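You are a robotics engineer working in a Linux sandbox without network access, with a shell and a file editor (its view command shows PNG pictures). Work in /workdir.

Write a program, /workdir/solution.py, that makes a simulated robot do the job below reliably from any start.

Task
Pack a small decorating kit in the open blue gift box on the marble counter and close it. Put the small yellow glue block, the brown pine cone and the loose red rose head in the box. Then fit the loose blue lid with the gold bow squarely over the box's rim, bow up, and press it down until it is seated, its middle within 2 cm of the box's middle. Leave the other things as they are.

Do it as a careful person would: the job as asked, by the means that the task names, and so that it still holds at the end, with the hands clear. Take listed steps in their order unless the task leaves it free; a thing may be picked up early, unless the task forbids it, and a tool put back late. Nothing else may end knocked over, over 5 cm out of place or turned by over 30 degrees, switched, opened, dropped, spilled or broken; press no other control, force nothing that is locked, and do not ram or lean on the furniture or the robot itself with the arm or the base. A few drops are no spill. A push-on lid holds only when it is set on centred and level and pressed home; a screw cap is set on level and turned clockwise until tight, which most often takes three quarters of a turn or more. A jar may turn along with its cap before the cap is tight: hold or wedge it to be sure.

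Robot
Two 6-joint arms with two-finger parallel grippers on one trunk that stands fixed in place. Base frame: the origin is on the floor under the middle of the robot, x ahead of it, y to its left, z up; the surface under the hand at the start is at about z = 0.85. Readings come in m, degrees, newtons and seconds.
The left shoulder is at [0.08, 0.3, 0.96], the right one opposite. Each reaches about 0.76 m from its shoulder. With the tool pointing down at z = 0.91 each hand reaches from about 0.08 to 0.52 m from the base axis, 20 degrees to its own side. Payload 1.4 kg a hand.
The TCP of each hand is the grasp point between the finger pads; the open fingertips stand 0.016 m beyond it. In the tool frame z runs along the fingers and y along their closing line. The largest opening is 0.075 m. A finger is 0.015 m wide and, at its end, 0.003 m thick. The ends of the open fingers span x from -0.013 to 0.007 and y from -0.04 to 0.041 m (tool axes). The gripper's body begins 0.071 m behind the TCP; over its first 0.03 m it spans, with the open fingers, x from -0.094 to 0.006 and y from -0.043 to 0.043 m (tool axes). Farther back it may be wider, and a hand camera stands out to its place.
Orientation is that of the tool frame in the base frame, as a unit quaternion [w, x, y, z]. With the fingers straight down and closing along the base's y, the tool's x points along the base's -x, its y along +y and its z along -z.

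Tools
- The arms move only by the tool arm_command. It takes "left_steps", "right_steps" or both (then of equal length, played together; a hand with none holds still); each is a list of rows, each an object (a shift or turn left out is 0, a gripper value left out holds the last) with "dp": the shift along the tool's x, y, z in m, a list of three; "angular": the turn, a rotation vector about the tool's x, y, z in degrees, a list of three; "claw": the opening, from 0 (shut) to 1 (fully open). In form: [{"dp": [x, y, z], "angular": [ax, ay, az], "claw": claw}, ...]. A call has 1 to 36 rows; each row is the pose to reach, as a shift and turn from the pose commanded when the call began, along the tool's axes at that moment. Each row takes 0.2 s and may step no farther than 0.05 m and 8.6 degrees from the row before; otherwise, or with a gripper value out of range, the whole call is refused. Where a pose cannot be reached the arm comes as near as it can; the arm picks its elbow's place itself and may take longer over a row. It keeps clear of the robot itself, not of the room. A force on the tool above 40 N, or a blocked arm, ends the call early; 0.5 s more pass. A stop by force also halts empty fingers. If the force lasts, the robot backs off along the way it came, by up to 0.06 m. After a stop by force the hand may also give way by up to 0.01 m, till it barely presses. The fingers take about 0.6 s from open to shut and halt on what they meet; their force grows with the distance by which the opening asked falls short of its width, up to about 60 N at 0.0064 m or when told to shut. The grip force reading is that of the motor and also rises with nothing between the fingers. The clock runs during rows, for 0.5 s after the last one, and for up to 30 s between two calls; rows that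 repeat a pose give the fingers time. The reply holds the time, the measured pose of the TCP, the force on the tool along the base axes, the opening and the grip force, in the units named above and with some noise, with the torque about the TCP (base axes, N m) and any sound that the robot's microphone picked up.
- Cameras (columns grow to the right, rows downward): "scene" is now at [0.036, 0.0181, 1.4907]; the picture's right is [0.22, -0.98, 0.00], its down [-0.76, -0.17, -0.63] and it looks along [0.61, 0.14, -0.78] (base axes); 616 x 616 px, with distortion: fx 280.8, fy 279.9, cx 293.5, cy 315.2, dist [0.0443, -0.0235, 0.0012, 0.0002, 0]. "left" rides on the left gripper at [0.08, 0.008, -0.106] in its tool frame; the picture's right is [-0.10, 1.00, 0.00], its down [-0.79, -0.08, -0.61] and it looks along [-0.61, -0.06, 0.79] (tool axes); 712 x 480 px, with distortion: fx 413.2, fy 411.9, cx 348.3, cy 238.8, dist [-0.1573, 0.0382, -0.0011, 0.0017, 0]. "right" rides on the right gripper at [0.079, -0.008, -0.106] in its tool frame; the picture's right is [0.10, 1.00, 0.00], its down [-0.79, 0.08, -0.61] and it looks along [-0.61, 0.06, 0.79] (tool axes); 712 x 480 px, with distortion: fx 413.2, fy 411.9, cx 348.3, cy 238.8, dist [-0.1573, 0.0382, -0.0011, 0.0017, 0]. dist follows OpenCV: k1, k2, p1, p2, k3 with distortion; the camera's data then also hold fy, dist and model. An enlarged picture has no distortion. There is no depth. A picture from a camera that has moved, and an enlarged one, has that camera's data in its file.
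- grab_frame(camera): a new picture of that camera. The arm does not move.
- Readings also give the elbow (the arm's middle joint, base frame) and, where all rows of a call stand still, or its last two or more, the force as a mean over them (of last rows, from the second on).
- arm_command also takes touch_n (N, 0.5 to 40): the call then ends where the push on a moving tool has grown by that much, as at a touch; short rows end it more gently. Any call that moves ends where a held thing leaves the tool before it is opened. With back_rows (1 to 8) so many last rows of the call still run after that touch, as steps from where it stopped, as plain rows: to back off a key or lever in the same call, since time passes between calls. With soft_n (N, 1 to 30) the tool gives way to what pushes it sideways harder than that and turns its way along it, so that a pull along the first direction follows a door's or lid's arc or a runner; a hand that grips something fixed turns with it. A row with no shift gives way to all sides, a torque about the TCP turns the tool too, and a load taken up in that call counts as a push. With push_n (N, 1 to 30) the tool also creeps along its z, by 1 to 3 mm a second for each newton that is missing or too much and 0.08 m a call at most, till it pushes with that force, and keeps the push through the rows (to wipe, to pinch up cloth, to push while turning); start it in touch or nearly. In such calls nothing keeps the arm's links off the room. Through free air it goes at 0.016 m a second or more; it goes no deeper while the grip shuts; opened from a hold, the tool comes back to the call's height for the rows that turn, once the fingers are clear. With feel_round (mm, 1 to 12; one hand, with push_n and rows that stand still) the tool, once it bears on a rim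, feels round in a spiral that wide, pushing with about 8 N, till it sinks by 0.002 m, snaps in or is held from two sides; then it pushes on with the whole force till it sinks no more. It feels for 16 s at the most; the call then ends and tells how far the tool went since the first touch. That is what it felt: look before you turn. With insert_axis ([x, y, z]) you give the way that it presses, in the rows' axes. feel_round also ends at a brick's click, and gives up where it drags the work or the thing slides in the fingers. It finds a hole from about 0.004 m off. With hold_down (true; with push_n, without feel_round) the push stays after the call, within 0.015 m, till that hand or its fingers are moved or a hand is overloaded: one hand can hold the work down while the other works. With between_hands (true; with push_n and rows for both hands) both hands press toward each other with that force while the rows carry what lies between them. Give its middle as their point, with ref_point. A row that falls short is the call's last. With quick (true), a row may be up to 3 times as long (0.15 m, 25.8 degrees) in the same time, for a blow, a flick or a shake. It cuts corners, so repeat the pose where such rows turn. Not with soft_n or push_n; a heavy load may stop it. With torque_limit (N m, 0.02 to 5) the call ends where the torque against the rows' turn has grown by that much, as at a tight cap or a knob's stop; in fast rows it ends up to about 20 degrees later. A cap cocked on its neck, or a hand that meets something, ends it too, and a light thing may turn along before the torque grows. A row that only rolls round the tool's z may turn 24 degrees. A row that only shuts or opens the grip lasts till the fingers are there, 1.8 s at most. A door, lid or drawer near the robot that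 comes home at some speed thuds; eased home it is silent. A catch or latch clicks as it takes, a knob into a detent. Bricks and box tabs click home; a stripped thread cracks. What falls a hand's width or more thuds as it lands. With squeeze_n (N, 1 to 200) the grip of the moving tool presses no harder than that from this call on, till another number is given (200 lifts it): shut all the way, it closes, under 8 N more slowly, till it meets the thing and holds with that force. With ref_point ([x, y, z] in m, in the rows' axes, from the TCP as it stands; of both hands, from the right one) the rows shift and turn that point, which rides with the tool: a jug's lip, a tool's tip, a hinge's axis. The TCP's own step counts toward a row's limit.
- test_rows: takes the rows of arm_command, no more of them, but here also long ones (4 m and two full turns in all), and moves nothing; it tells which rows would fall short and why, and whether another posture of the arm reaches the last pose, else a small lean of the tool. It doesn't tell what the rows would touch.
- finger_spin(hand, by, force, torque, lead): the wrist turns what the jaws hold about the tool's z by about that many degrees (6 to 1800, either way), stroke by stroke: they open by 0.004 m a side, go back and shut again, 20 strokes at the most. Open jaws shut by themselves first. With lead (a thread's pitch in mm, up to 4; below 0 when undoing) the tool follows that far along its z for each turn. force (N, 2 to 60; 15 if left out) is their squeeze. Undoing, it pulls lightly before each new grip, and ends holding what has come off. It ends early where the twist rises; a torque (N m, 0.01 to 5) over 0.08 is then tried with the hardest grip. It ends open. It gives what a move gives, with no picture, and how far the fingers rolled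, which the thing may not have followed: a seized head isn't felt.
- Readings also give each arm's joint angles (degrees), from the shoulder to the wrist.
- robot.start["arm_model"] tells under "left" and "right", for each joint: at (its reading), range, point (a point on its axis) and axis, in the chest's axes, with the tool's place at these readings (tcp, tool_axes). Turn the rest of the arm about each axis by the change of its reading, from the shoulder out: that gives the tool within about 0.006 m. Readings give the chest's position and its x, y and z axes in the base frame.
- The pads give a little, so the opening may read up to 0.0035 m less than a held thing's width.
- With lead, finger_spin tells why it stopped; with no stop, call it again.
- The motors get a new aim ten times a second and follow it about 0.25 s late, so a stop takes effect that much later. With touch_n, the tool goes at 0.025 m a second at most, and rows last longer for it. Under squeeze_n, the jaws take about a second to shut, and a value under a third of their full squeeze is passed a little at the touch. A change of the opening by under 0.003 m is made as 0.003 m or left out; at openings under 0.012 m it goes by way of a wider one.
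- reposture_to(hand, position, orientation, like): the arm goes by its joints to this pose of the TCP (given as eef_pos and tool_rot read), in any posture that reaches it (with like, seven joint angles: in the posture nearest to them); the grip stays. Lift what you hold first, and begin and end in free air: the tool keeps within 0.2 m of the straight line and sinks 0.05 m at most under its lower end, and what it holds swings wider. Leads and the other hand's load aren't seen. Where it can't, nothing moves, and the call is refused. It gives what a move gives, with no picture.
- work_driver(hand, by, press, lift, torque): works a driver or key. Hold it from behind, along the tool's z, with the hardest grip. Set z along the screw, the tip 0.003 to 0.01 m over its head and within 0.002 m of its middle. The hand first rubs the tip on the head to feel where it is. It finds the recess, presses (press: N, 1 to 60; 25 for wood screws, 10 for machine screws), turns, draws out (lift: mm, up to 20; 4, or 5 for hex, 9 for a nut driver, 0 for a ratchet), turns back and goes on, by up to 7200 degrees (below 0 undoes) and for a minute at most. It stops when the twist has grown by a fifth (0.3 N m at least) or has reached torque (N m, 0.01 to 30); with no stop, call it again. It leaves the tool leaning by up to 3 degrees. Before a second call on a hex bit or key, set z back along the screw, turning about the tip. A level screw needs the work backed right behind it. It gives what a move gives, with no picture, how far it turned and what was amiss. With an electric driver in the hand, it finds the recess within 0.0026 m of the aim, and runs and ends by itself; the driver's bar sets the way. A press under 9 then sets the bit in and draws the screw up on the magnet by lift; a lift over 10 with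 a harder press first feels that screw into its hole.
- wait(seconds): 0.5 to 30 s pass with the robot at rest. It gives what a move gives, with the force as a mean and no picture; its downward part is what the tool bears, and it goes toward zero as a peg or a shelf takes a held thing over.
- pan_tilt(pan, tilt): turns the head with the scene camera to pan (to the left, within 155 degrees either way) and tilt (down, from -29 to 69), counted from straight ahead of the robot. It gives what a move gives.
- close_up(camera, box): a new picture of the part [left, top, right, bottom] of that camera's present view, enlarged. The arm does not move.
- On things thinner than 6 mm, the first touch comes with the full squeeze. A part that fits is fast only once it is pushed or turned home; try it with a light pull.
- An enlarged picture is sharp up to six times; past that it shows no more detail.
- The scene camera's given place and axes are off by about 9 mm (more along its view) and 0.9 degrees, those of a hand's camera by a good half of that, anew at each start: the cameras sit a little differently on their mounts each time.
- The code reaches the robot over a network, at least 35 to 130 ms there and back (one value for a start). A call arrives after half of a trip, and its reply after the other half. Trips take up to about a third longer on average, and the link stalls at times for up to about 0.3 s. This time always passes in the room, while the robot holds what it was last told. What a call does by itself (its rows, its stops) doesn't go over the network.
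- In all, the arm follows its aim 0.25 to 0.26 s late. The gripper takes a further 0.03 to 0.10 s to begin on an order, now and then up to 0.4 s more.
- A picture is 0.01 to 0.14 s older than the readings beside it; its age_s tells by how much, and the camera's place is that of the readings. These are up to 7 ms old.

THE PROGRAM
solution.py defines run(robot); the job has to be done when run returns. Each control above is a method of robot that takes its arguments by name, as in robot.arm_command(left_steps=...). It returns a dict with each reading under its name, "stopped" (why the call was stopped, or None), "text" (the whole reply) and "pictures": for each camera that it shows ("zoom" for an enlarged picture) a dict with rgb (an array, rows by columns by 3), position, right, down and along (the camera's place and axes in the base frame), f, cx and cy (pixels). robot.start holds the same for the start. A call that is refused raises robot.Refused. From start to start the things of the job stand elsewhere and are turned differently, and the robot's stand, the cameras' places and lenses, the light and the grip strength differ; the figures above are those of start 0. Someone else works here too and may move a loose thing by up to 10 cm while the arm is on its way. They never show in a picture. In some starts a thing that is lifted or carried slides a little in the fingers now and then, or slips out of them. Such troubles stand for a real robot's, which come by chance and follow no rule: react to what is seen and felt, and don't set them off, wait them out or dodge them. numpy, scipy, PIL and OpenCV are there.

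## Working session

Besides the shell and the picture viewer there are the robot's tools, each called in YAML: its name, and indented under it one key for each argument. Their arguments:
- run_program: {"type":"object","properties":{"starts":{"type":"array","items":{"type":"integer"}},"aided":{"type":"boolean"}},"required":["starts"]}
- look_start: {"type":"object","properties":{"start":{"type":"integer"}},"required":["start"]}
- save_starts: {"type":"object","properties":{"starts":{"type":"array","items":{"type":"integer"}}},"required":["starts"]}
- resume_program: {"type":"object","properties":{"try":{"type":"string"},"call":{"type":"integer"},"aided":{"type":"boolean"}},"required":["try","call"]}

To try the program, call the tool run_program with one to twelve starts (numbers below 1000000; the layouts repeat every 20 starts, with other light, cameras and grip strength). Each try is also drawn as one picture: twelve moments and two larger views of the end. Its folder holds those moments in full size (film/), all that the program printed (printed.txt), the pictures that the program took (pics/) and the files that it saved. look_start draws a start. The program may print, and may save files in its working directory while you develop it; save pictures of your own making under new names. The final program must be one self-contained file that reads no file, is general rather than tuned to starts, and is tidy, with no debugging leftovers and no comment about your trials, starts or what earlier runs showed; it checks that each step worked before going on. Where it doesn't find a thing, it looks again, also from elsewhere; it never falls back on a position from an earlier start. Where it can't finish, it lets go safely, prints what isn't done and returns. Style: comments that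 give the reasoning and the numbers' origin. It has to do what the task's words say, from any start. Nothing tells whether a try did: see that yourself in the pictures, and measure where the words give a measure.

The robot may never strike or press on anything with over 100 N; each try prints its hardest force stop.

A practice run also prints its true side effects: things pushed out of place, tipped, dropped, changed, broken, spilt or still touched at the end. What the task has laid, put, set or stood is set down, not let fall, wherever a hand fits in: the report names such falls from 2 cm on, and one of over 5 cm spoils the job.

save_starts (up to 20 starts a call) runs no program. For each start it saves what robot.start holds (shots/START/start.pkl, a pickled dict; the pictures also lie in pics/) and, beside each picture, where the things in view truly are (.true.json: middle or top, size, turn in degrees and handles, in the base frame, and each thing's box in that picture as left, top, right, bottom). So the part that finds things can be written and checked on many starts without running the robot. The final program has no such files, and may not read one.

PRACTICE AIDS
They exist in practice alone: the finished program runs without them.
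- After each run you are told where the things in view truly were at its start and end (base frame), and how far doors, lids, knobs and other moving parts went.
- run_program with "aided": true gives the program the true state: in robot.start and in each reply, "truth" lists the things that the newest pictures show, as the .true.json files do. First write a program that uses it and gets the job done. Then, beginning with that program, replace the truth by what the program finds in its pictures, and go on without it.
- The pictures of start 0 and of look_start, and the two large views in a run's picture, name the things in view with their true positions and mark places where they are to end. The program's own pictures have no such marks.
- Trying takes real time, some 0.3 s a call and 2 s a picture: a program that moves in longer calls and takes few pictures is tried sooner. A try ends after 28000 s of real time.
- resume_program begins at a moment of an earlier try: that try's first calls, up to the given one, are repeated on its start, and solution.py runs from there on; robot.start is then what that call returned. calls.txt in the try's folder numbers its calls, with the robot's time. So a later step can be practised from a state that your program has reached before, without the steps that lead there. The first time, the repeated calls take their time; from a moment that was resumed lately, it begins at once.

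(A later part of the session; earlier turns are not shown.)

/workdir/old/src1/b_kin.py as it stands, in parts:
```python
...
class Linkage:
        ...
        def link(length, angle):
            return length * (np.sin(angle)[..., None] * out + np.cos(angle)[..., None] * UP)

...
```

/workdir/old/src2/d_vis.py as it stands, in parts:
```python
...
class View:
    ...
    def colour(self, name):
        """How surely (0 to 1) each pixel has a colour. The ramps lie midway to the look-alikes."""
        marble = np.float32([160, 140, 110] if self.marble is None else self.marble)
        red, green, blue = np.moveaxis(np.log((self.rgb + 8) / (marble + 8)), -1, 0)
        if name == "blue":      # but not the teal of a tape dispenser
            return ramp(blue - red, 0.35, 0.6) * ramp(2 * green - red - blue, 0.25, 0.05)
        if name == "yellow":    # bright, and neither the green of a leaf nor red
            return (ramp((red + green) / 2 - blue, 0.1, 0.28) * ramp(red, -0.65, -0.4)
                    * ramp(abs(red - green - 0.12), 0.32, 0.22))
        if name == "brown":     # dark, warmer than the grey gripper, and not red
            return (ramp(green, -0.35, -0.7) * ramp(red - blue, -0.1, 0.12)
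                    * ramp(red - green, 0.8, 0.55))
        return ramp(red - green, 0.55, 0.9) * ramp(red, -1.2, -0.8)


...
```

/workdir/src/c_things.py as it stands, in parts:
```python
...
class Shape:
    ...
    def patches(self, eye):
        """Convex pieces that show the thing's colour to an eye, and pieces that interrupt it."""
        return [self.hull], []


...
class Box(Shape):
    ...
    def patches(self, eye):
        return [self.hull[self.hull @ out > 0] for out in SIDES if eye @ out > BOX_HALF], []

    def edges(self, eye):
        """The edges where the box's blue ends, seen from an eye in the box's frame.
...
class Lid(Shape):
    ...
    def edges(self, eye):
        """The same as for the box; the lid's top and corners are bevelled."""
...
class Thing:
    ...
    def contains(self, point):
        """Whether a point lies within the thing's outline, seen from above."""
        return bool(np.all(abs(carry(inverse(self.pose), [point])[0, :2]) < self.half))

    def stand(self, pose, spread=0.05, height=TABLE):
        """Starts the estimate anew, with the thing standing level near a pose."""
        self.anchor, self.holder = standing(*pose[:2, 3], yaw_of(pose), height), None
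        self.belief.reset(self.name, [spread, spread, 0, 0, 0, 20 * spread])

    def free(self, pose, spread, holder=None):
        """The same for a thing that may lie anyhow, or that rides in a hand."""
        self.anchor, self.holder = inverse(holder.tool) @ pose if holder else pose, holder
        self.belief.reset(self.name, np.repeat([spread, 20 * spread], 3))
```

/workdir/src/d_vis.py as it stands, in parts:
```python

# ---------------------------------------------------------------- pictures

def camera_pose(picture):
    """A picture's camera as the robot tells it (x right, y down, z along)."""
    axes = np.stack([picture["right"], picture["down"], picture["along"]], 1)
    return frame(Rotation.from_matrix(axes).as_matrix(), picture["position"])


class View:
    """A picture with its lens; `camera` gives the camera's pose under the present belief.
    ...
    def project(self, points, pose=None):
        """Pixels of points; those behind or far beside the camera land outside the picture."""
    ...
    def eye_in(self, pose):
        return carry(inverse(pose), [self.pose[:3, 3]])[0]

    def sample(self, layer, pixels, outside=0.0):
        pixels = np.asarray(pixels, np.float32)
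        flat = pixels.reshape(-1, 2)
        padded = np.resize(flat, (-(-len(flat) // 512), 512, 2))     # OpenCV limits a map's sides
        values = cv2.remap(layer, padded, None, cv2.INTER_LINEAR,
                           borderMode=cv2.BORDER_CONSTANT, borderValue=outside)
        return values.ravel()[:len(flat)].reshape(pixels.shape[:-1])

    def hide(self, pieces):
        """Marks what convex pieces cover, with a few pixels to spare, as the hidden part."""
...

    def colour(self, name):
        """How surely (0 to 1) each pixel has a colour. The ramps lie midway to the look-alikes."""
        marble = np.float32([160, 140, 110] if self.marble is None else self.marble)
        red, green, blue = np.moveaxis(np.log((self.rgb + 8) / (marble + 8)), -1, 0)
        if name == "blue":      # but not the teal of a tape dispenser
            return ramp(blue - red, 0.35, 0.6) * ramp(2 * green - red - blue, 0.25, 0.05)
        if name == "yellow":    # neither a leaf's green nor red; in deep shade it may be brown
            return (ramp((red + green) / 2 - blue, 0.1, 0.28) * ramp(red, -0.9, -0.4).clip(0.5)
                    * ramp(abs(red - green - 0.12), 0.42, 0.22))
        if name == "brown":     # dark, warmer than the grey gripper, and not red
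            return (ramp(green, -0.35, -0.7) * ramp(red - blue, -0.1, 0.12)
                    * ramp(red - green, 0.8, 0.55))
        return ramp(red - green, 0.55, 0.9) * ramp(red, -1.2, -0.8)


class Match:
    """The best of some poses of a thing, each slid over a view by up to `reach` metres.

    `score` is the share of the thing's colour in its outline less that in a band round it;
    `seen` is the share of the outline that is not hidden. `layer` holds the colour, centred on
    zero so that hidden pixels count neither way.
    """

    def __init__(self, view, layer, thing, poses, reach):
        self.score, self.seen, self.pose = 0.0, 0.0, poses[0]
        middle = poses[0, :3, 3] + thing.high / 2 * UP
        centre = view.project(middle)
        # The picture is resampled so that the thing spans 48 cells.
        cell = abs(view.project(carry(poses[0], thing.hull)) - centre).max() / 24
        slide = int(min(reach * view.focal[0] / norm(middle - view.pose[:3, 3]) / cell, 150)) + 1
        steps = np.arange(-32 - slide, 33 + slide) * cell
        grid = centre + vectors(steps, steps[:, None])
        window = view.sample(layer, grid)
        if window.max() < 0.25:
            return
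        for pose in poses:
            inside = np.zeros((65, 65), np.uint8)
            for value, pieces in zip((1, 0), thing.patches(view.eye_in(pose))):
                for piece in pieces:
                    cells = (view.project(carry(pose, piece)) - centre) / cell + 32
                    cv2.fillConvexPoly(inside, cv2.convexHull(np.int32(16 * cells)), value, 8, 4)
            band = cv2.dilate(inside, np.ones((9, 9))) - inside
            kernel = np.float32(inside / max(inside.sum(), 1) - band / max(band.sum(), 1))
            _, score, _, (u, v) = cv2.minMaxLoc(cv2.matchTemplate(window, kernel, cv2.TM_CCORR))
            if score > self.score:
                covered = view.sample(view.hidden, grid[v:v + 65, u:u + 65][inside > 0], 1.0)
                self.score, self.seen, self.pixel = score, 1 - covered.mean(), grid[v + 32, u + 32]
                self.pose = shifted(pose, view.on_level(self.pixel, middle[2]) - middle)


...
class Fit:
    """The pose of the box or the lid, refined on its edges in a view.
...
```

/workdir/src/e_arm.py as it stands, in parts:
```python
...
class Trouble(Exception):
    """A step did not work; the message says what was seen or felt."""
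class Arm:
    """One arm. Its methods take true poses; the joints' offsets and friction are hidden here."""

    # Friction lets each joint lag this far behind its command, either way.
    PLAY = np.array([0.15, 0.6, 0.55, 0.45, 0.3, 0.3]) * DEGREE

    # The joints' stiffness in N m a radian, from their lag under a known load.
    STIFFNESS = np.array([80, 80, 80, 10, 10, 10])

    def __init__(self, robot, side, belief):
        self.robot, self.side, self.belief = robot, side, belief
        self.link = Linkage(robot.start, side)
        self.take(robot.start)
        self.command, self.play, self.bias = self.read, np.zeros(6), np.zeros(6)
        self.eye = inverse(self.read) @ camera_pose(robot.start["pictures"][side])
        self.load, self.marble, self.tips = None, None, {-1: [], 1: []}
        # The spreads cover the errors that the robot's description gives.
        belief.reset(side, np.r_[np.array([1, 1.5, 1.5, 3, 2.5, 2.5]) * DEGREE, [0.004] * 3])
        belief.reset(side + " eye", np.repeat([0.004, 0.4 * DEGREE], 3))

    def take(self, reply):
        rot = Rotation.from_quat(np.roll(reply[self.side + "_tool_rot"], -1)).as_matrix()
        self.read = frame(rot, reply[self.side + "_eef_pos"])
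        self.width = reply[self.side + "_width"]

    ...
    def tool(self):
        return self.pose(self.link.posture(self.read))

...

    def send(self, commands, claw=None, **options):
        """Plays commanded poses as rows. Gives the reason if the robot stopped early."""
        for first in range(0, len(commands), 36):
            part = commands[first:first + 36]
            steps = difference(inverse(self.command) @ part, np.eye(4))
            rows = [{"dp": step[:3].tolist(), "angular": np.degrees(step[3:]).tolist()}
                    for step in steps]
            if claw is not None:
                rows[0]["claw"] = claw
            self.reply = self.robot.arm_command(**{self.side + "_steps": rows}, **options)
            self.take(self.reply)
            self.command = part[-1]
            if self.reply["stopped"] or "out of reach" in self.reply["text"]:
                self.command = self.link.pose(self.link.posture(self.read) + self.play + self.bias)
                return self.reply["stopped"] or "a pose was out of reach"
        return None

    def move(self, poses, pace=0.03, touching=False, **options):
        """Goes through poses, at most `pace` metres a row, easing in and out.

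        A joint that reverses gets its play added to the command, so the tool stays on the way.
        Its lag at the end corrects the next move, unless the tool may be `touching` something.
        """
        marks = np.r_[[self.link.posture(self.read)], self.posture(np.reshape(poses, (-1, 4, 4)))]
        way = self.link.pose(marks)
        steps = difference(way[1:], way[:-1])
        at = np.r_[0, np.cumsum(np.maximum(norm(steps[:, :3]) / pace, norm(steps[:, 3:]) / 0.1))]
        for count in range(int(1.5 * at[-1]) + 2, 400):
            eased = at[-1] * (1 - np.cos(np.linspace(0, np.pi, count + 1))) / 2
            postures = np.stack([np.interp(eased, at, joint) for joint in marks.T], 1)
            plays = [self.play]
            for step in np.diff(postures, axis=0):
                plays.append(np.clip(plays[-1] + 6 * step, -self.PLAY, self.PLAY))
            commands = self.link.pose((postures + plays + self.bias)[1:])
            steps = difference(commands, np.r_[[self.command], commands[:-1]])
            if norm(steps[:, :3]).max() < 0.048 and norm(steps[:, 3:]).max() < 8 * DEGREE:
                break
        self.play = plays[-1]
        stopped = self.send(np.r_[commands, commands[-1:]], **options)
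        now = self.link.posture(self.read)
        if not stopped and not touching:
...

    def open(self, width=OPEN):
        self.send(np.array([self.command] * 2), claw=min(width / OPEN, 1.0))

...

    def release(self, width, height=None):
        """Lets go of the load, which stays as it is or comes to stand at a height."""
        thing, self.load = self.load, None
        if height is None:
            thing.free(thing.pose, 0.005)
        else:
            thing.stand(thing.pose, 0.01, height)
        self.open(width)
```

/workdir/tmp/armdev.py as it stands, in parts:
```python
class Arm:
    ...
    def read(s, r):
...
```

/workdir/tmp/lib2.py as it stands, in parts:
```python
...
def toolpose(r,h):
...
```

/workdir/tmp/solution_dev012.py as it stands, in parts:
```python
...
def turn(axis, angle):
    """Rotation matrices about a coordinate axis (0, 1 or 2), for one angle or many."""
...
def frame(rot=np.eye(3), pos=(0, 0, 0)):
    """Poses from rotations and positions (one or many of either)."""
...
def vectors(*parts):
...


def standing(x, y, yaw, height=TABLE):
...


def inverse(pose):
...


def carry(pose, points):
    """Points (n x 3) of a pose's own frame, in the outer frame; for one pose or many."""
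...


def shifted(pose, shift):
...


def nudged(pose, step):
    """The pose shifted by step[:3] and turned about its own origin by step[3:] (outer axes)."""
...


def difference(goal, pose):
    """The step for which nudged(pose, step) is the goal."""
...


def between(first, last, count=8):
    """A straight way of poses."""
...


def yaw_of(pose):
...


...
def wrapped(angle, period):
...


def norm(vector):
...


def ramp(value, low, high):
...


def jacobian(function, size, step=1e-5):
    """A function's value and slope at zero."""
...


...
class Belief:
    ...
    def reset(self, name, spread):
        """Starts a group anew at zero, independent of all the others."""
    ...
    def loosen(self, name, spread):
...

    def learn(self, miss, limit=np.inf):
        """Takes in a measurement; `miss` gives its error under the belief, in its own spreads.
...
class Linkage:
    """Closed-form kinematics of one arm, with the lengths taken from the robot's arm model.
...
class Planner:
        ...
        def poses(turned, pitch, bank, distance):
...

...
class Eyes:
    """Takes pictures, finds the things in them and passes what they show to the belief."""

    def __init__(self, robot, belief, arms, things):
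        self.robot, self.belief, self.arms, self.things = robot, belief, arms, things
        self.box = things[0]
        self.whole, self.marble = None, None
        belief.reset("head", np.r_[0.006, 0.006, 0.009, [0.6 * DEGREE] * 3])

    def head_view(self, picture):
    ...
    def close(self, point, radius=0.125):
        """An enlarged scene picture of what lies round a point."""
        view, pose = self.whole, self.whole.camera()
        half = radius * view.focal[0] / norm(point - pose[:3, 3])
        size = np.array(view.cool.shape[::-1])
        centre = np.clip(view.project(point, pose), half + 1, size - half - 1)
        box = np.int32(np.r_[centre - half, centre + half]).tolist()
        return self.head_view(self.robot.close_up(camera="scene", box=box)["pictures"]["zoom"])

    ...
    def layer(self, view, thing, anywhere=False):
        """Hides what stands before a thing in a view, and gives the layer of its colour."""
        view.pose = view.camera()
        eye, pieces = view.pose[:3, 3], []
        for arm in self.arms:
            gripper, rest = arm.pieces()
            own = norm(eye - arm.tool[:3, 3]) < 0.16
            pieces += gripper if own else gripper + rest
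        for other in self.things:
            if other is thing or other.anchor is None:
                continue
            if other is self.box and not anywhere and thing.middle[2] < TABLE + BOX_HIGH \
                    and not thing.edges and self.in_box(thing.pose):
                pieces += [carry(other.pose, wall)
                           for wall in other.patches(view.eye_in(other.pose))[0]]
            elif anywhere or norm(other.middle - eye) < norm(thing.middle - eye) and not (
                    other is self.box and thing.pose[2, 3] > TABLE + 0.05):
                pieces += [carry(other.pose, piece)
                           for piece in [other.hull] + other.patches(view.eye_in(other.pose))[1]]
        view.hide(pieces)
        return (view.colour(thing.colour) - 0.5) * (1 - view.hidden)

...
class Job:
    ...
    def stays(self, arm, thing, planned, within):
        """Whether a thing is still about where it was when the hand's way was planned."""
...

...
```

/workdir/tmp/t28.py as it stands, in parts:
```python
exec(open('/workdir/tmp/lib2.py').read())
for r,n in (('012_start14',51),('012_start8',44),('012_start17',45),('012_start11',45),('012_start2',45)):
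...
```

```bash
cd /workdir; python - <<'E'
s=open('src/d_vis.py').read()
s=s.replace('ramp(abs(red - green - 0.12), 0.42, 0.22))','ramp(abs(red - green - 0.12), 0.32, 0.22))')
s=s.replace('''    def colour(self, name):''','''    def front_edge(self):
        """The x of the counter's front edge: one slab's thickness behind the dark slats under it."""
        xs, ys = np.arange(0.28, 0.6, 0.002), np.arange(-0.35, 0.3, 0.004)
        light = self.sample(self.rgb[..., 1], self.project(vectors(xs[:, None], ys, TABLE)))
        return xs[np.argmax(np.median(light, 1) > 0.7 * self.marble[1])] + 0.022

    def colour(self, name):''')
s=s.replace('''    def __init__(self, view, layer, thing, poses, reach):
        self.score, self.seen, self.pose = 0.0, 0.0, poses[0]
        middle = poses[0, :3, 3] + thing.high / 2 * UP
        centre = view.project(middle)
        # The picture is resampled so that the thing spans 48 cells.
        cell = abs(view.project(carry(poses[0], thing.hull)) - centre).max() / 24
''','''    def __init__(self, view, layer, shape, pose, reach, step):
        self.score, self.seen, self.shape, self.pose = 0.0, 0.0, shape, pose
        middle = pose[:3, 3] + shape.high / 2 * pose[:3, 2]
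        centre = view.project(middle)
        # The picture is resampled so that the thing spans 48 cells.
        cell = max(abs(view.project(carry(pose, shape.hull)) - centre).max(), 1) / 24
''')
s=s.replace('''        for pose in poses:
            inside''','''        for pose in pose @ frame(turn(2, np.arange(-shape.period / 2, shape.period / 2 + 1e-3, step))):
            inside''')
s=s.replace('zip((1, 0), thing.patches(view.eye_in(pose)))','zip((1, 0), shape.patches(view.eye_in(pose)))')
s=s.replace('''    """The best of some poses of a thing, each slid over a view by up to `reach` metres.
''','''    """The best match of a shape, turned in steps and slid up to `reach` metres from a pose.
''')
open('src/d_vis.py','w').write(s)
E
cat > src/g_eyes.py <<'E'


# ---------------------------------------------------------------- keeping track of the things

class Eyes:
    """Takes pictures, finds the things in them and passes what they show to the belief."""

    def __init__(self, robot, belief, arms, things):
        self.robot, self.belief, self.arms, self.things = robot, belief, arms, things
        self.box = things[0]
        self.whole, self.marble, self.edge = None, None, None
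        # The spreads cover the error of the scene camera's mount, as the robot's description has it.
        belief.reset("head", np.r_[0.006, 0.006, 0.009, [0.6 * DEGREE] * 3])

    def head_view(self, picture):
        told = camera_pose(picture)
        view = View(picture, lambda: told @ nudged(np.eye(4), self.belief["head"]), self.marble)
        self.marble = view.marble
        return view

    def wide(self):
        self.whole = self.head_view(self.robot.grab_frame(camera="scene")["pictures"]["scene"])
        if self.marble is None:
            raise Trouble("the marble counter is not in view")
        self.edge = self.edge or self.whole.front_edge()
        return self.whole

    def close(self, point, radius=0.125):
        """An enlarged scene picture of what lies round a point."""
        view, pose = self.whole, self.whole.camera()
        half = radius * view.focal[0] / norm(point - pose[:3, 3])
        size = np.array(view.cool.shape[::-1])
        centre = np.clip(view.project(point, pose), half + 1, size - half - 1)
        box = np.int32(np.r_[centre - half, centre + half]).tolist()
        return self.head_view(self.robot.close_up(camera="scene", box=box)["pictures"]["zoom"])

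    def at_box(self, thing):
        """Whether a thing is believed to be in, on or over the box."""
        return (thing is not self.box and thing.anchor is not None and self.box.anchor is not None
                and self.box.contains(thing.middle))

    def layer(self, view, thing, anywhere=False):
        """Hides what stands before a thing in a view, and gives the layer of its colour."""
        view.pose = view.camera()
        eye, pieces = view.pose[:3, 3], []
        for arm in self.arms:
            gripper, rest = arm.pieces()
            own = norm(eye - arm.tool[:3, 3]) < 0.16
            pieces += gripper if own else gripper + rest
        for other in self.things:
            if other is thing or other.anchor is None:
                continue
            walls, trimmings = other.patches(view.eye_in(other.pose))
            if anywhere:
                before = [other.hull] + trimmings
            elif other is self.box and thing.pose[2, 3] > TABLE + 0.05:
                before = []
            elif other is self.box and self.at_box(thing):
                before = walls
            elif other.packed or norm(other.middle - eye) < norm(thing.middle - eye):
                before = [other.hull] + trimmings
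            else:
                before = []
            # Packed items are much smaller than the box and the lid, and lie behind their edges.
            if not (thing.edges and other.packed and not other.edges):
                pieces += [carry(other.pose, piece) for piece in before]
        view.hide(pieces)
        return (view.colour(thing.colour) - 0.5) * (1 - view.hidden)

    def match(self, view, thing, reach):
        """The best match of any way in which a thing may lie; None if it is too poor."""
        layer, matches = self.layer(view, thing), []
        for shape in [thing.shape] if thing.holder else thing.shapes:
            # The outline changes with the place, so the wide search is followed by a narrow one.
            rough = Match(view, layer, shape, thing.pose, reach, 10 * DEGREE)
            matches.append(Match(view, layer, shape, rough.pose, 0.015, 4 * DEGREE))
        say("  match", thing.name, [(round(m.score, 2), round(m.seen, 2)) for m in matches])  #DEV
        # From some sides two ways look alike, so a new one has to be clearly better.
        best = max(matches, key=lambda match: match.score + 0.08 * (match.shape is thing.shape))
        on_counter = thing.holder or best.pose[0, 3] > self.edge - 0.01
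        return best if best.seen > 0.4 and best.score > 0.5 * best.seen and on_counter else None

    def sight(self, view, thing, reach=0.11):
        """Looks for a thing within `reach` of where it should be, and learns from it if it is there."""
        before = thing.pose
        resting = not thing.holder and before[2, 3] < TABLE + 0.01
        measure = self.by_edges if thing.edges else self.by_outline
        miss, pose = measure(view, thing, reach)
        if not miss:
            return False
        if not self.belief.learn(miss, 6):
            # Too far off to be an error of the cameras: the thing has been moved, or has slid.
            say("  MOVED", thing.name, (pose[:3, 3] - before[:3, 3]) * 1000, miss())  #DEV
            if resting:
                thing.stand(pose, height=before[2, 3])
            else:
                thing.free(pose if thing.edges else before, 0.01, thing.holder)
            if not self.belief.learn(miss, 12):
                return False
            if thing is self.box:
                for item in self.things[2:]:
                    if item.packed:
                        item.stand(thing.pose @ inverse(before) @ item.pose, 0.01, TABLE + BOX_FLOOR)
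        say("  saw", thing.name, thing.pose[:3, 3] * 1000, round(np.degrees(yaw_of(thing.pose)), 1), "moved", (thing.pose - before)[:3, 3] * 1000, "miss", miss())  #DEV
        return True

    def by_outline(self, view, item, reach):
        """The measurement that an item's outline gives, and the pose that it suggests."""
        match = self.match(view, item, reach)
        if not match:
            return None, None
        if match.shape is not item.shape:
            say("  SHAPE", type(match.shape).__name__)  #DEV
            item.shape = match.shape
            item.stand(match.pose, height=item.pose[2, 3])
        # An outline gives the middle to about 1.5 mm, less well where part of it is hidden.
        spread = 0.0015 * view.focal[0] / norm(item.middle - view.pose[:3, 3]) / match.seen**3

        def miss():
            turned = wrapped(yaw_of(item.pose) - yaw_of(match.pose), min(item.period or np.pi, np.pi))
            return np.r_[(view.project(item.middle, view.camera()) - match.pixel) / spread,
                         bool(item.period and not item.holder) * turned / (5 * DEGREE)]

        return miss, match.pose

    def by_edges(self, view, thing, reach):
        """The same from the edges of the box or the lid, if enough of them show."""
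        self.layer(view, thing)
        if view.eye_in(thing.pose)[2] < thing.high + 0.03:
            return None, None            # seen edge-on, its outline says too little
        match = None if thing.holder else self.match(view, thing, reach)
        fit = max((Fit(view, thing, match.pose if match else thing.pose, pixels) for pixels in (20, 8)),
                  key=lambda fit: fit.count)
        say("  fit", thing.name, round(fit.share, 2), fit.count)  #DEV
        # From above, the box shows too little blue for a match; then most of its edges must fit.
        if fit.count < 20 or fit.share < (0.45 if match or thing.holder else 0.7):
            return None, None
        # Neighbouring edge points err alike, so they count as 0.5 px; the model itself is good
        # to 0.3 mm, 0.2 degrees and, as to the distance that its size gives, 0.3 per cent.
        floor = np.diag(np.repeat([0.0003, 0.2 * DEGREE], 3) ** 2)
        ray = 0.003 * (fit.pose - view.pose)[:3, 3]
        floor[:3, :3] += np.outer(ray, ray)
        cov = 0.25 * np.linalg.inv(fit.weight + 1e-3 * np.eye(6)) + floor
        root, taken = np.linalg.inv(np.linalg.cholesky(cov)), view.pose
        # Of the turns that look alike, the one nearest to the belief is meant.
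        off = yaw_of(inverse(fit.pose) @ thing.pose)
        pose = fit.pose @ frame(turn(2, off - wrapped(off, thing.period)))
        return lambda: root @ difference(taken @ inverse(view.camera()) @ thing.pose, pose), pose

    def search(self, view, thing, at_box=True):
        """Looks for a thing all over the part of the counter within reach, and then at the box.

        If it is not found, the belief about it stays.
        """
        layer = self.layer(view, thing, anywhere=True)
        grid = product(self.edge + np.arange(0.04, 0.4, 0.08), np.arange(-0.44, 0.53, 0.08))
        matches = [Match(view, layer, shape, standing(x, y, 0), 0.05, 10 * DEGREE)
                   for (x, y), shape in product(grid, thing.shapes)]
        matches = sorted((match for match in matches if match.pose[0, 3] > self.edge - 0.01),
                         key=lambda match: -match.score)
        say("  search", thing.name, [(round(m.score, 2), (m.pose[:2, 3] * 1000).round().tolist()) for m in matches[:3]])  #DEV
        guesses = []
        for match in matches:
            if match.score > 0.35 and all(norm((match.pose - guess)[:2, 3]) > 0.03 for guess in guesses):
                guesses.append(match.pose)
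        del guesses[3:]
        if at_box and thing is not self.box and self.box.anchor is not None:
            guesses.append(shifted(self.box.pose, thing.on_box * UP))
        before = None if thing.anchor is None else thing.pose
        for guess in guesses:
            if guess[2, 3] > TABLE + 0.01:
                thing.free(guess, 0.01)
            else:
                thing.stand(guess, height=guess[2, 3])
            near = self.close(thing.middle) if view is self.whole else view
            if self.sight(near, thing, 0.06) and (at_box or not self.at_box(thing)):
                return True
        if guesses and before is None:
            thing.anchor = None
        elif guesses:
            thing.stand(before, 0.01, before[2, 3])
        return False
E
python - <<'E'
s=open('src/e_arm.py').read()
a=s.index('    def send(self'); b=s.index('    def open(self')
new='''    def send(self, commands, claw=None, **options):
        """Plays commanded poses as rows. Gives the reason if the robot stopped early."""
        # A row may step 0.05 m and 8.6 degrees at most, so longer steps are split.
        marks = np.r_[[self.command], commands]
        steps = difference(marks[1:], marks[:-1])
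        sizes = np.maximum(norm(steps[:, :3]) / 0.048, norm(steps[:, 3:]) / (8 * DEGREE))
        commands = np.concatenate([between(first, last, int(size) + 2)[1:]
                                   for first, last, size in zip(marks, marks[1:], sizes)])
        for first in range(0, len(commands), 36):
            part = commands[first:first + 36]
            rows = [{"dp": step[:3].tolist(), "angular": np.degrees(step[3:]).tolist()}
                    for step in difference(inverse(self.command) @ part, np.eye(4))]
            if claw is not None:
                rows[0]["claw"] = claw
            reply = self.robot.arm_command(**{self.side + "_steps": rows}, **options)
            self.reply = reply  #DEV
            self.take(reply)
            self.command = part[-1]
            if reply["stopped"] or "out of reach" in reply["text"]:
                # The robot has then set the command to where the tool is.
                self.command, self.play = self.read, np.zeros(6)
                return reply["stopped"] or "a pose was out of reach"
        return None

    def move(self, poses, pace=0.03, gain=0.25, **options):
        """Goes through poses, about `pace` metres a row, easing in and out.

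        A joint that reverses gets its play added to the command, so the tool stays on the way.
        Of the lag at the end, the share `gain` corrects later moves: it is partly sag and partly
        chance, and where the tool may touch something it tells nothing.
        """
        marks = np.r_[[self.link.posture(self.read)], self.posture(np.reshape(poses, (-1, 4, 4)))]
        way = self.link.pose(marks)
        steps = difference(way[1:], way[:-1])
        at = np.r_[0, np.cumsum(np.maximum(norm(steps[:, :3]) / pace, norm(steps[:, 3:]) / 0.1))]
        eased = at[-1] * (1 - np.cos(np.linspace(0, np.pi, int(1.5 * at[-1]) + 3))) / 2
        postures = np.stack([np.interp(eased, at, joint) for joint in marks.T], 1)
        plays = [self.play]
        for step in np.diff(postures, axis=0):
            plays.append(np.clip(plays[-1] + 6 * step, -self.PLAY, self.PLAY))
        commands = self.link.pose((postures + plays + self.bias)[1:])
        self.play = plays[-1]
        stopped = self.send(np.r_[commands, commands[-1:]], **options)
        now = self.link.posture(self.read)
        if gain and not stopped:
            # A joint that hardly moved may be anywhere within its play.
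            lag = self.link.posture(self.command) - now - self.bias
            self.play = np.where(abs(now - marks[0]) > DEGREE, self.play,
                                 np.clip(lag, -self.PLAY, self.PLAY))
            self.bias = np.clip(self.bias + gain * (lag - self.play), -2 * DEGREE, 2 * DEGREE)
        # The joints' offsets drift a little with the posture.
        self.belief.loosen(self.side, np.sqrt(abs(now - marks[0]).max())
                           * np.r_[[0.25 * DEGREE] * 6, [0.0008] * 3])
        return stopped

    def go(self, poses, pace=0.03, **options):
        """A move that has to get through, and with the load if there is one."""
        stopped = self.move(poses, pace, **options)
        if stopped:
            raise Trouble(f"the {self.side} arm {stopped.split(';')[0]}")
        if self.load and self.width < self.EMPTY:
            raise Trouble(f"the {self.load.name} has left the fingers")

    def settle(self, goal, within=0.0015):
        for _ in range(4):
            error = difference(goal, self.tool)
            if norm(error[:3]) + 0.03 * norm(error[3:]) < within:
                break
            self.go(goal, gain=0.8)

    def press(self, pose, force):
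        """Pushes straight down at a pose; a force of 0 ends the push.

        The wrist is eight times softer than the arm, so a command that merely lay deeper would
        push aslant. Each joint is instead commanded ahead by its own share of the load.
        """
        posture = self.posture(pose)
        torque = -force * jacobian(lambda step: self.pose(posture + step)[2, 3], 6)[1]
        self.play = np.sign(torque) * self.PLAY
        goal = posture + self.bias + self.play + torque / self.STIFFNESS
        now = self.link.posture(self.command)
        count = int(abs(goal - now).max() / (2 * DEGREE)) + 2
        self.send(self.link.pose(np.linspace(now, goal, count + 1)[np.r_[1:count + 1, count, count]]))

'''
s=s[:a]+new+s[b:]
s=s.replace('''    PLAY = np.array([0.15, 0.6, 0.55, 0.45, 0.3, 0.3]) * DEGREE
''','''    PLAY = np.array([0.18, 0.65, 0.48, 0.35, 0.27, 0.27]) * DEGREE
''')
s=s.replace('''    STIFFNESS = np.array([80, 80, 80, 10, 10, 10])
''','''    STIFFNESS = np.array([80, 80, 80, 10, 10, 10])

    # Fingers that are shut this far hold nothing: the thinnest load, the bow's knot, reads 15 mm.
    EMPTY = 0.01
''')
a=s.index('    def release(self')
s=s[:a]+'''    def release(self, width):
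        """Opens the fingers, and gives the thing that was their load."""
        thing, self.load = self.load, None
        thing.free(thing.pose, 0.005)
        self.open(width)
        return thing
'''
open('src/e_arm.py','w').write(s)
E
grep -n "commanded pose" -r runs/*/printed.txt | sed 's/.*REPLY//' | sed 's/row [0-9]*/row N/; s/\[.*//' | sort | uniq -c | sort -rn | cut -c1-260 | head; grep -h "out of reach" -r runs/*/printed.txt | head -3 | cut -c1-500
```

```text
      7  stopped in row N (right hand): the held thing left the tool; the commanded pose is now the measured one 
      1 runs/013_start15/printed.txt:5:0.0272 161.9 0.0276 1.2 stopped in row N (right hand): the held thing left the tool; the commanded pose is now the measured one
      1 runs/012_start8/printed.txt:86:pine cone: the right arm stopped: stopped in row N (right hand): the held thing left the tool; the commanded pose is now the measured one
      1 runs/012_start8/printed.txt:230:pine cone: the right arm stopped: stopped in row N (right hand): the held thing left the tool; the commanded pose is now the measured one
      1 runs/012_start8/printed.txt:128:pine cone: the right arm stopped: stopped in row N (right hand): the held thing left the tool; the commanded pose is now the measured one
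      1 runs/012_start7/printed.txt:63:glue block: the right arm stopped: stopped in row N (right hand): the held thing left the tool; the commanded pose is now the measured one
      1 runs/012_start7/printed.txt:102:glue block: the right arm stopped: stopped in row N (right hand): the held thing left the tool; the commanded pose is now the measured one
      1 runs/012_start15/printed.txt:98:pine cone: the right arm stopped: stopped in row N (right hand): the held thing left the tool; the commanded pose is now the measured one
      1 runs/012_start11/printed.txt:178:lid: the left arm stopped: stopped in row N (left hand): the held thing left the tool; the commanded pose is now the measured one
      1 runs/012_start0/printed.txt:89:pine cone: the right arm stopped: stopped in row N (right hand): the held thing left the tool; the commanded pose is now the measured one
right hand out of reach, approached as far as the arm can: row 8 (row 8: joint 4 at its end (1 is at the shoulder); short by 0.018 m and 0.0 degrees)
right hand out of reach, approached as far as the arm can: row 3 (row 3: joint 4 at its end (1 is at the shoulder); short by 0.008 m and 3.0 degrees)
```

```bash
cd /workdir; cat > tmp/t29.py <<'E'
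exec(open('/workdir/tmp/lib2.py').read())
# lag (command - read) in Cartesian z etc. before/after stops, assuming command = reading after a stop
for s,h in ((7,'right'),(8,'right'),(11,'left'),(15,'right'),(0,'right')):
    log=pickle.load(open(f'runs/012_start{s}/log.pkl','rb')); link=Linkage(log[0][2],h)
    cmd=toolpose(log[0][2],h); seg=[[]]; prev=link.posture(cmd)
    for n,kw,r in log[1:]:
        if n!='arm_command' or h+'_steps' not in kw: continue
        row=kw[h+'_steps'][-1]; cmd=cmd@nudged(np.eye(4),np.r_[row['dp'],np.radians(row['angular'])]); rd=toolpose(r,h)
        if r['stopped']: cmd=rd; seg.append([]); continue
        if len(kw[h+'_steps'])>5: seg[-1].append(difference(cmd,rd)*np.repeat([1000,57.3],3))
    print(s,[(len(x),np.median(x,0).round(1).tolist()) for x in seg if x])
E
python tmp/t29.py
```

```text
7 [(9, [-0.1, -0.0, -0.6, -0.1, -0.1, -0.2]), (9, [0.1, 0.0, -3.2, -0.0, 0.3, 0.1]), (24, [0.1, 0.5, -1.6, 0.1, -0.1, 0.1])]
8 [(16, [1.5, 1.0, -0.2, 0.1, -0.2, 0.1]), (9, [0.6, 1.8, -2.1, -0.2, 0.1, -0.1]), (18, [-0.6, 0.2, -3.3, 0.0, 0.1, 0.0]), (11, [2.7, 0.9, 0.5, 0.5, -0.5, 0.1])]
11 [(7, [0.6, 1.8, -1.5, 0.3, 0.2, 0.2]), (13, [0.8, -0.8, -0.5, -0.2, -0.6, -0.1])]
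15 [(18, [0.3, 1.1, -1.6, 0.1, -0.2, 0.0]), (15, [-1.0, 0.4, -1.3, -0.1, 0.1, -0.1])]
0 [(16, [-0.1, 0.3, -1.8, 0.0, -0.1, 0.2]), (4, [-1.6, -0.9, -0.9, 0.1, -0.2, -0.0])]
```

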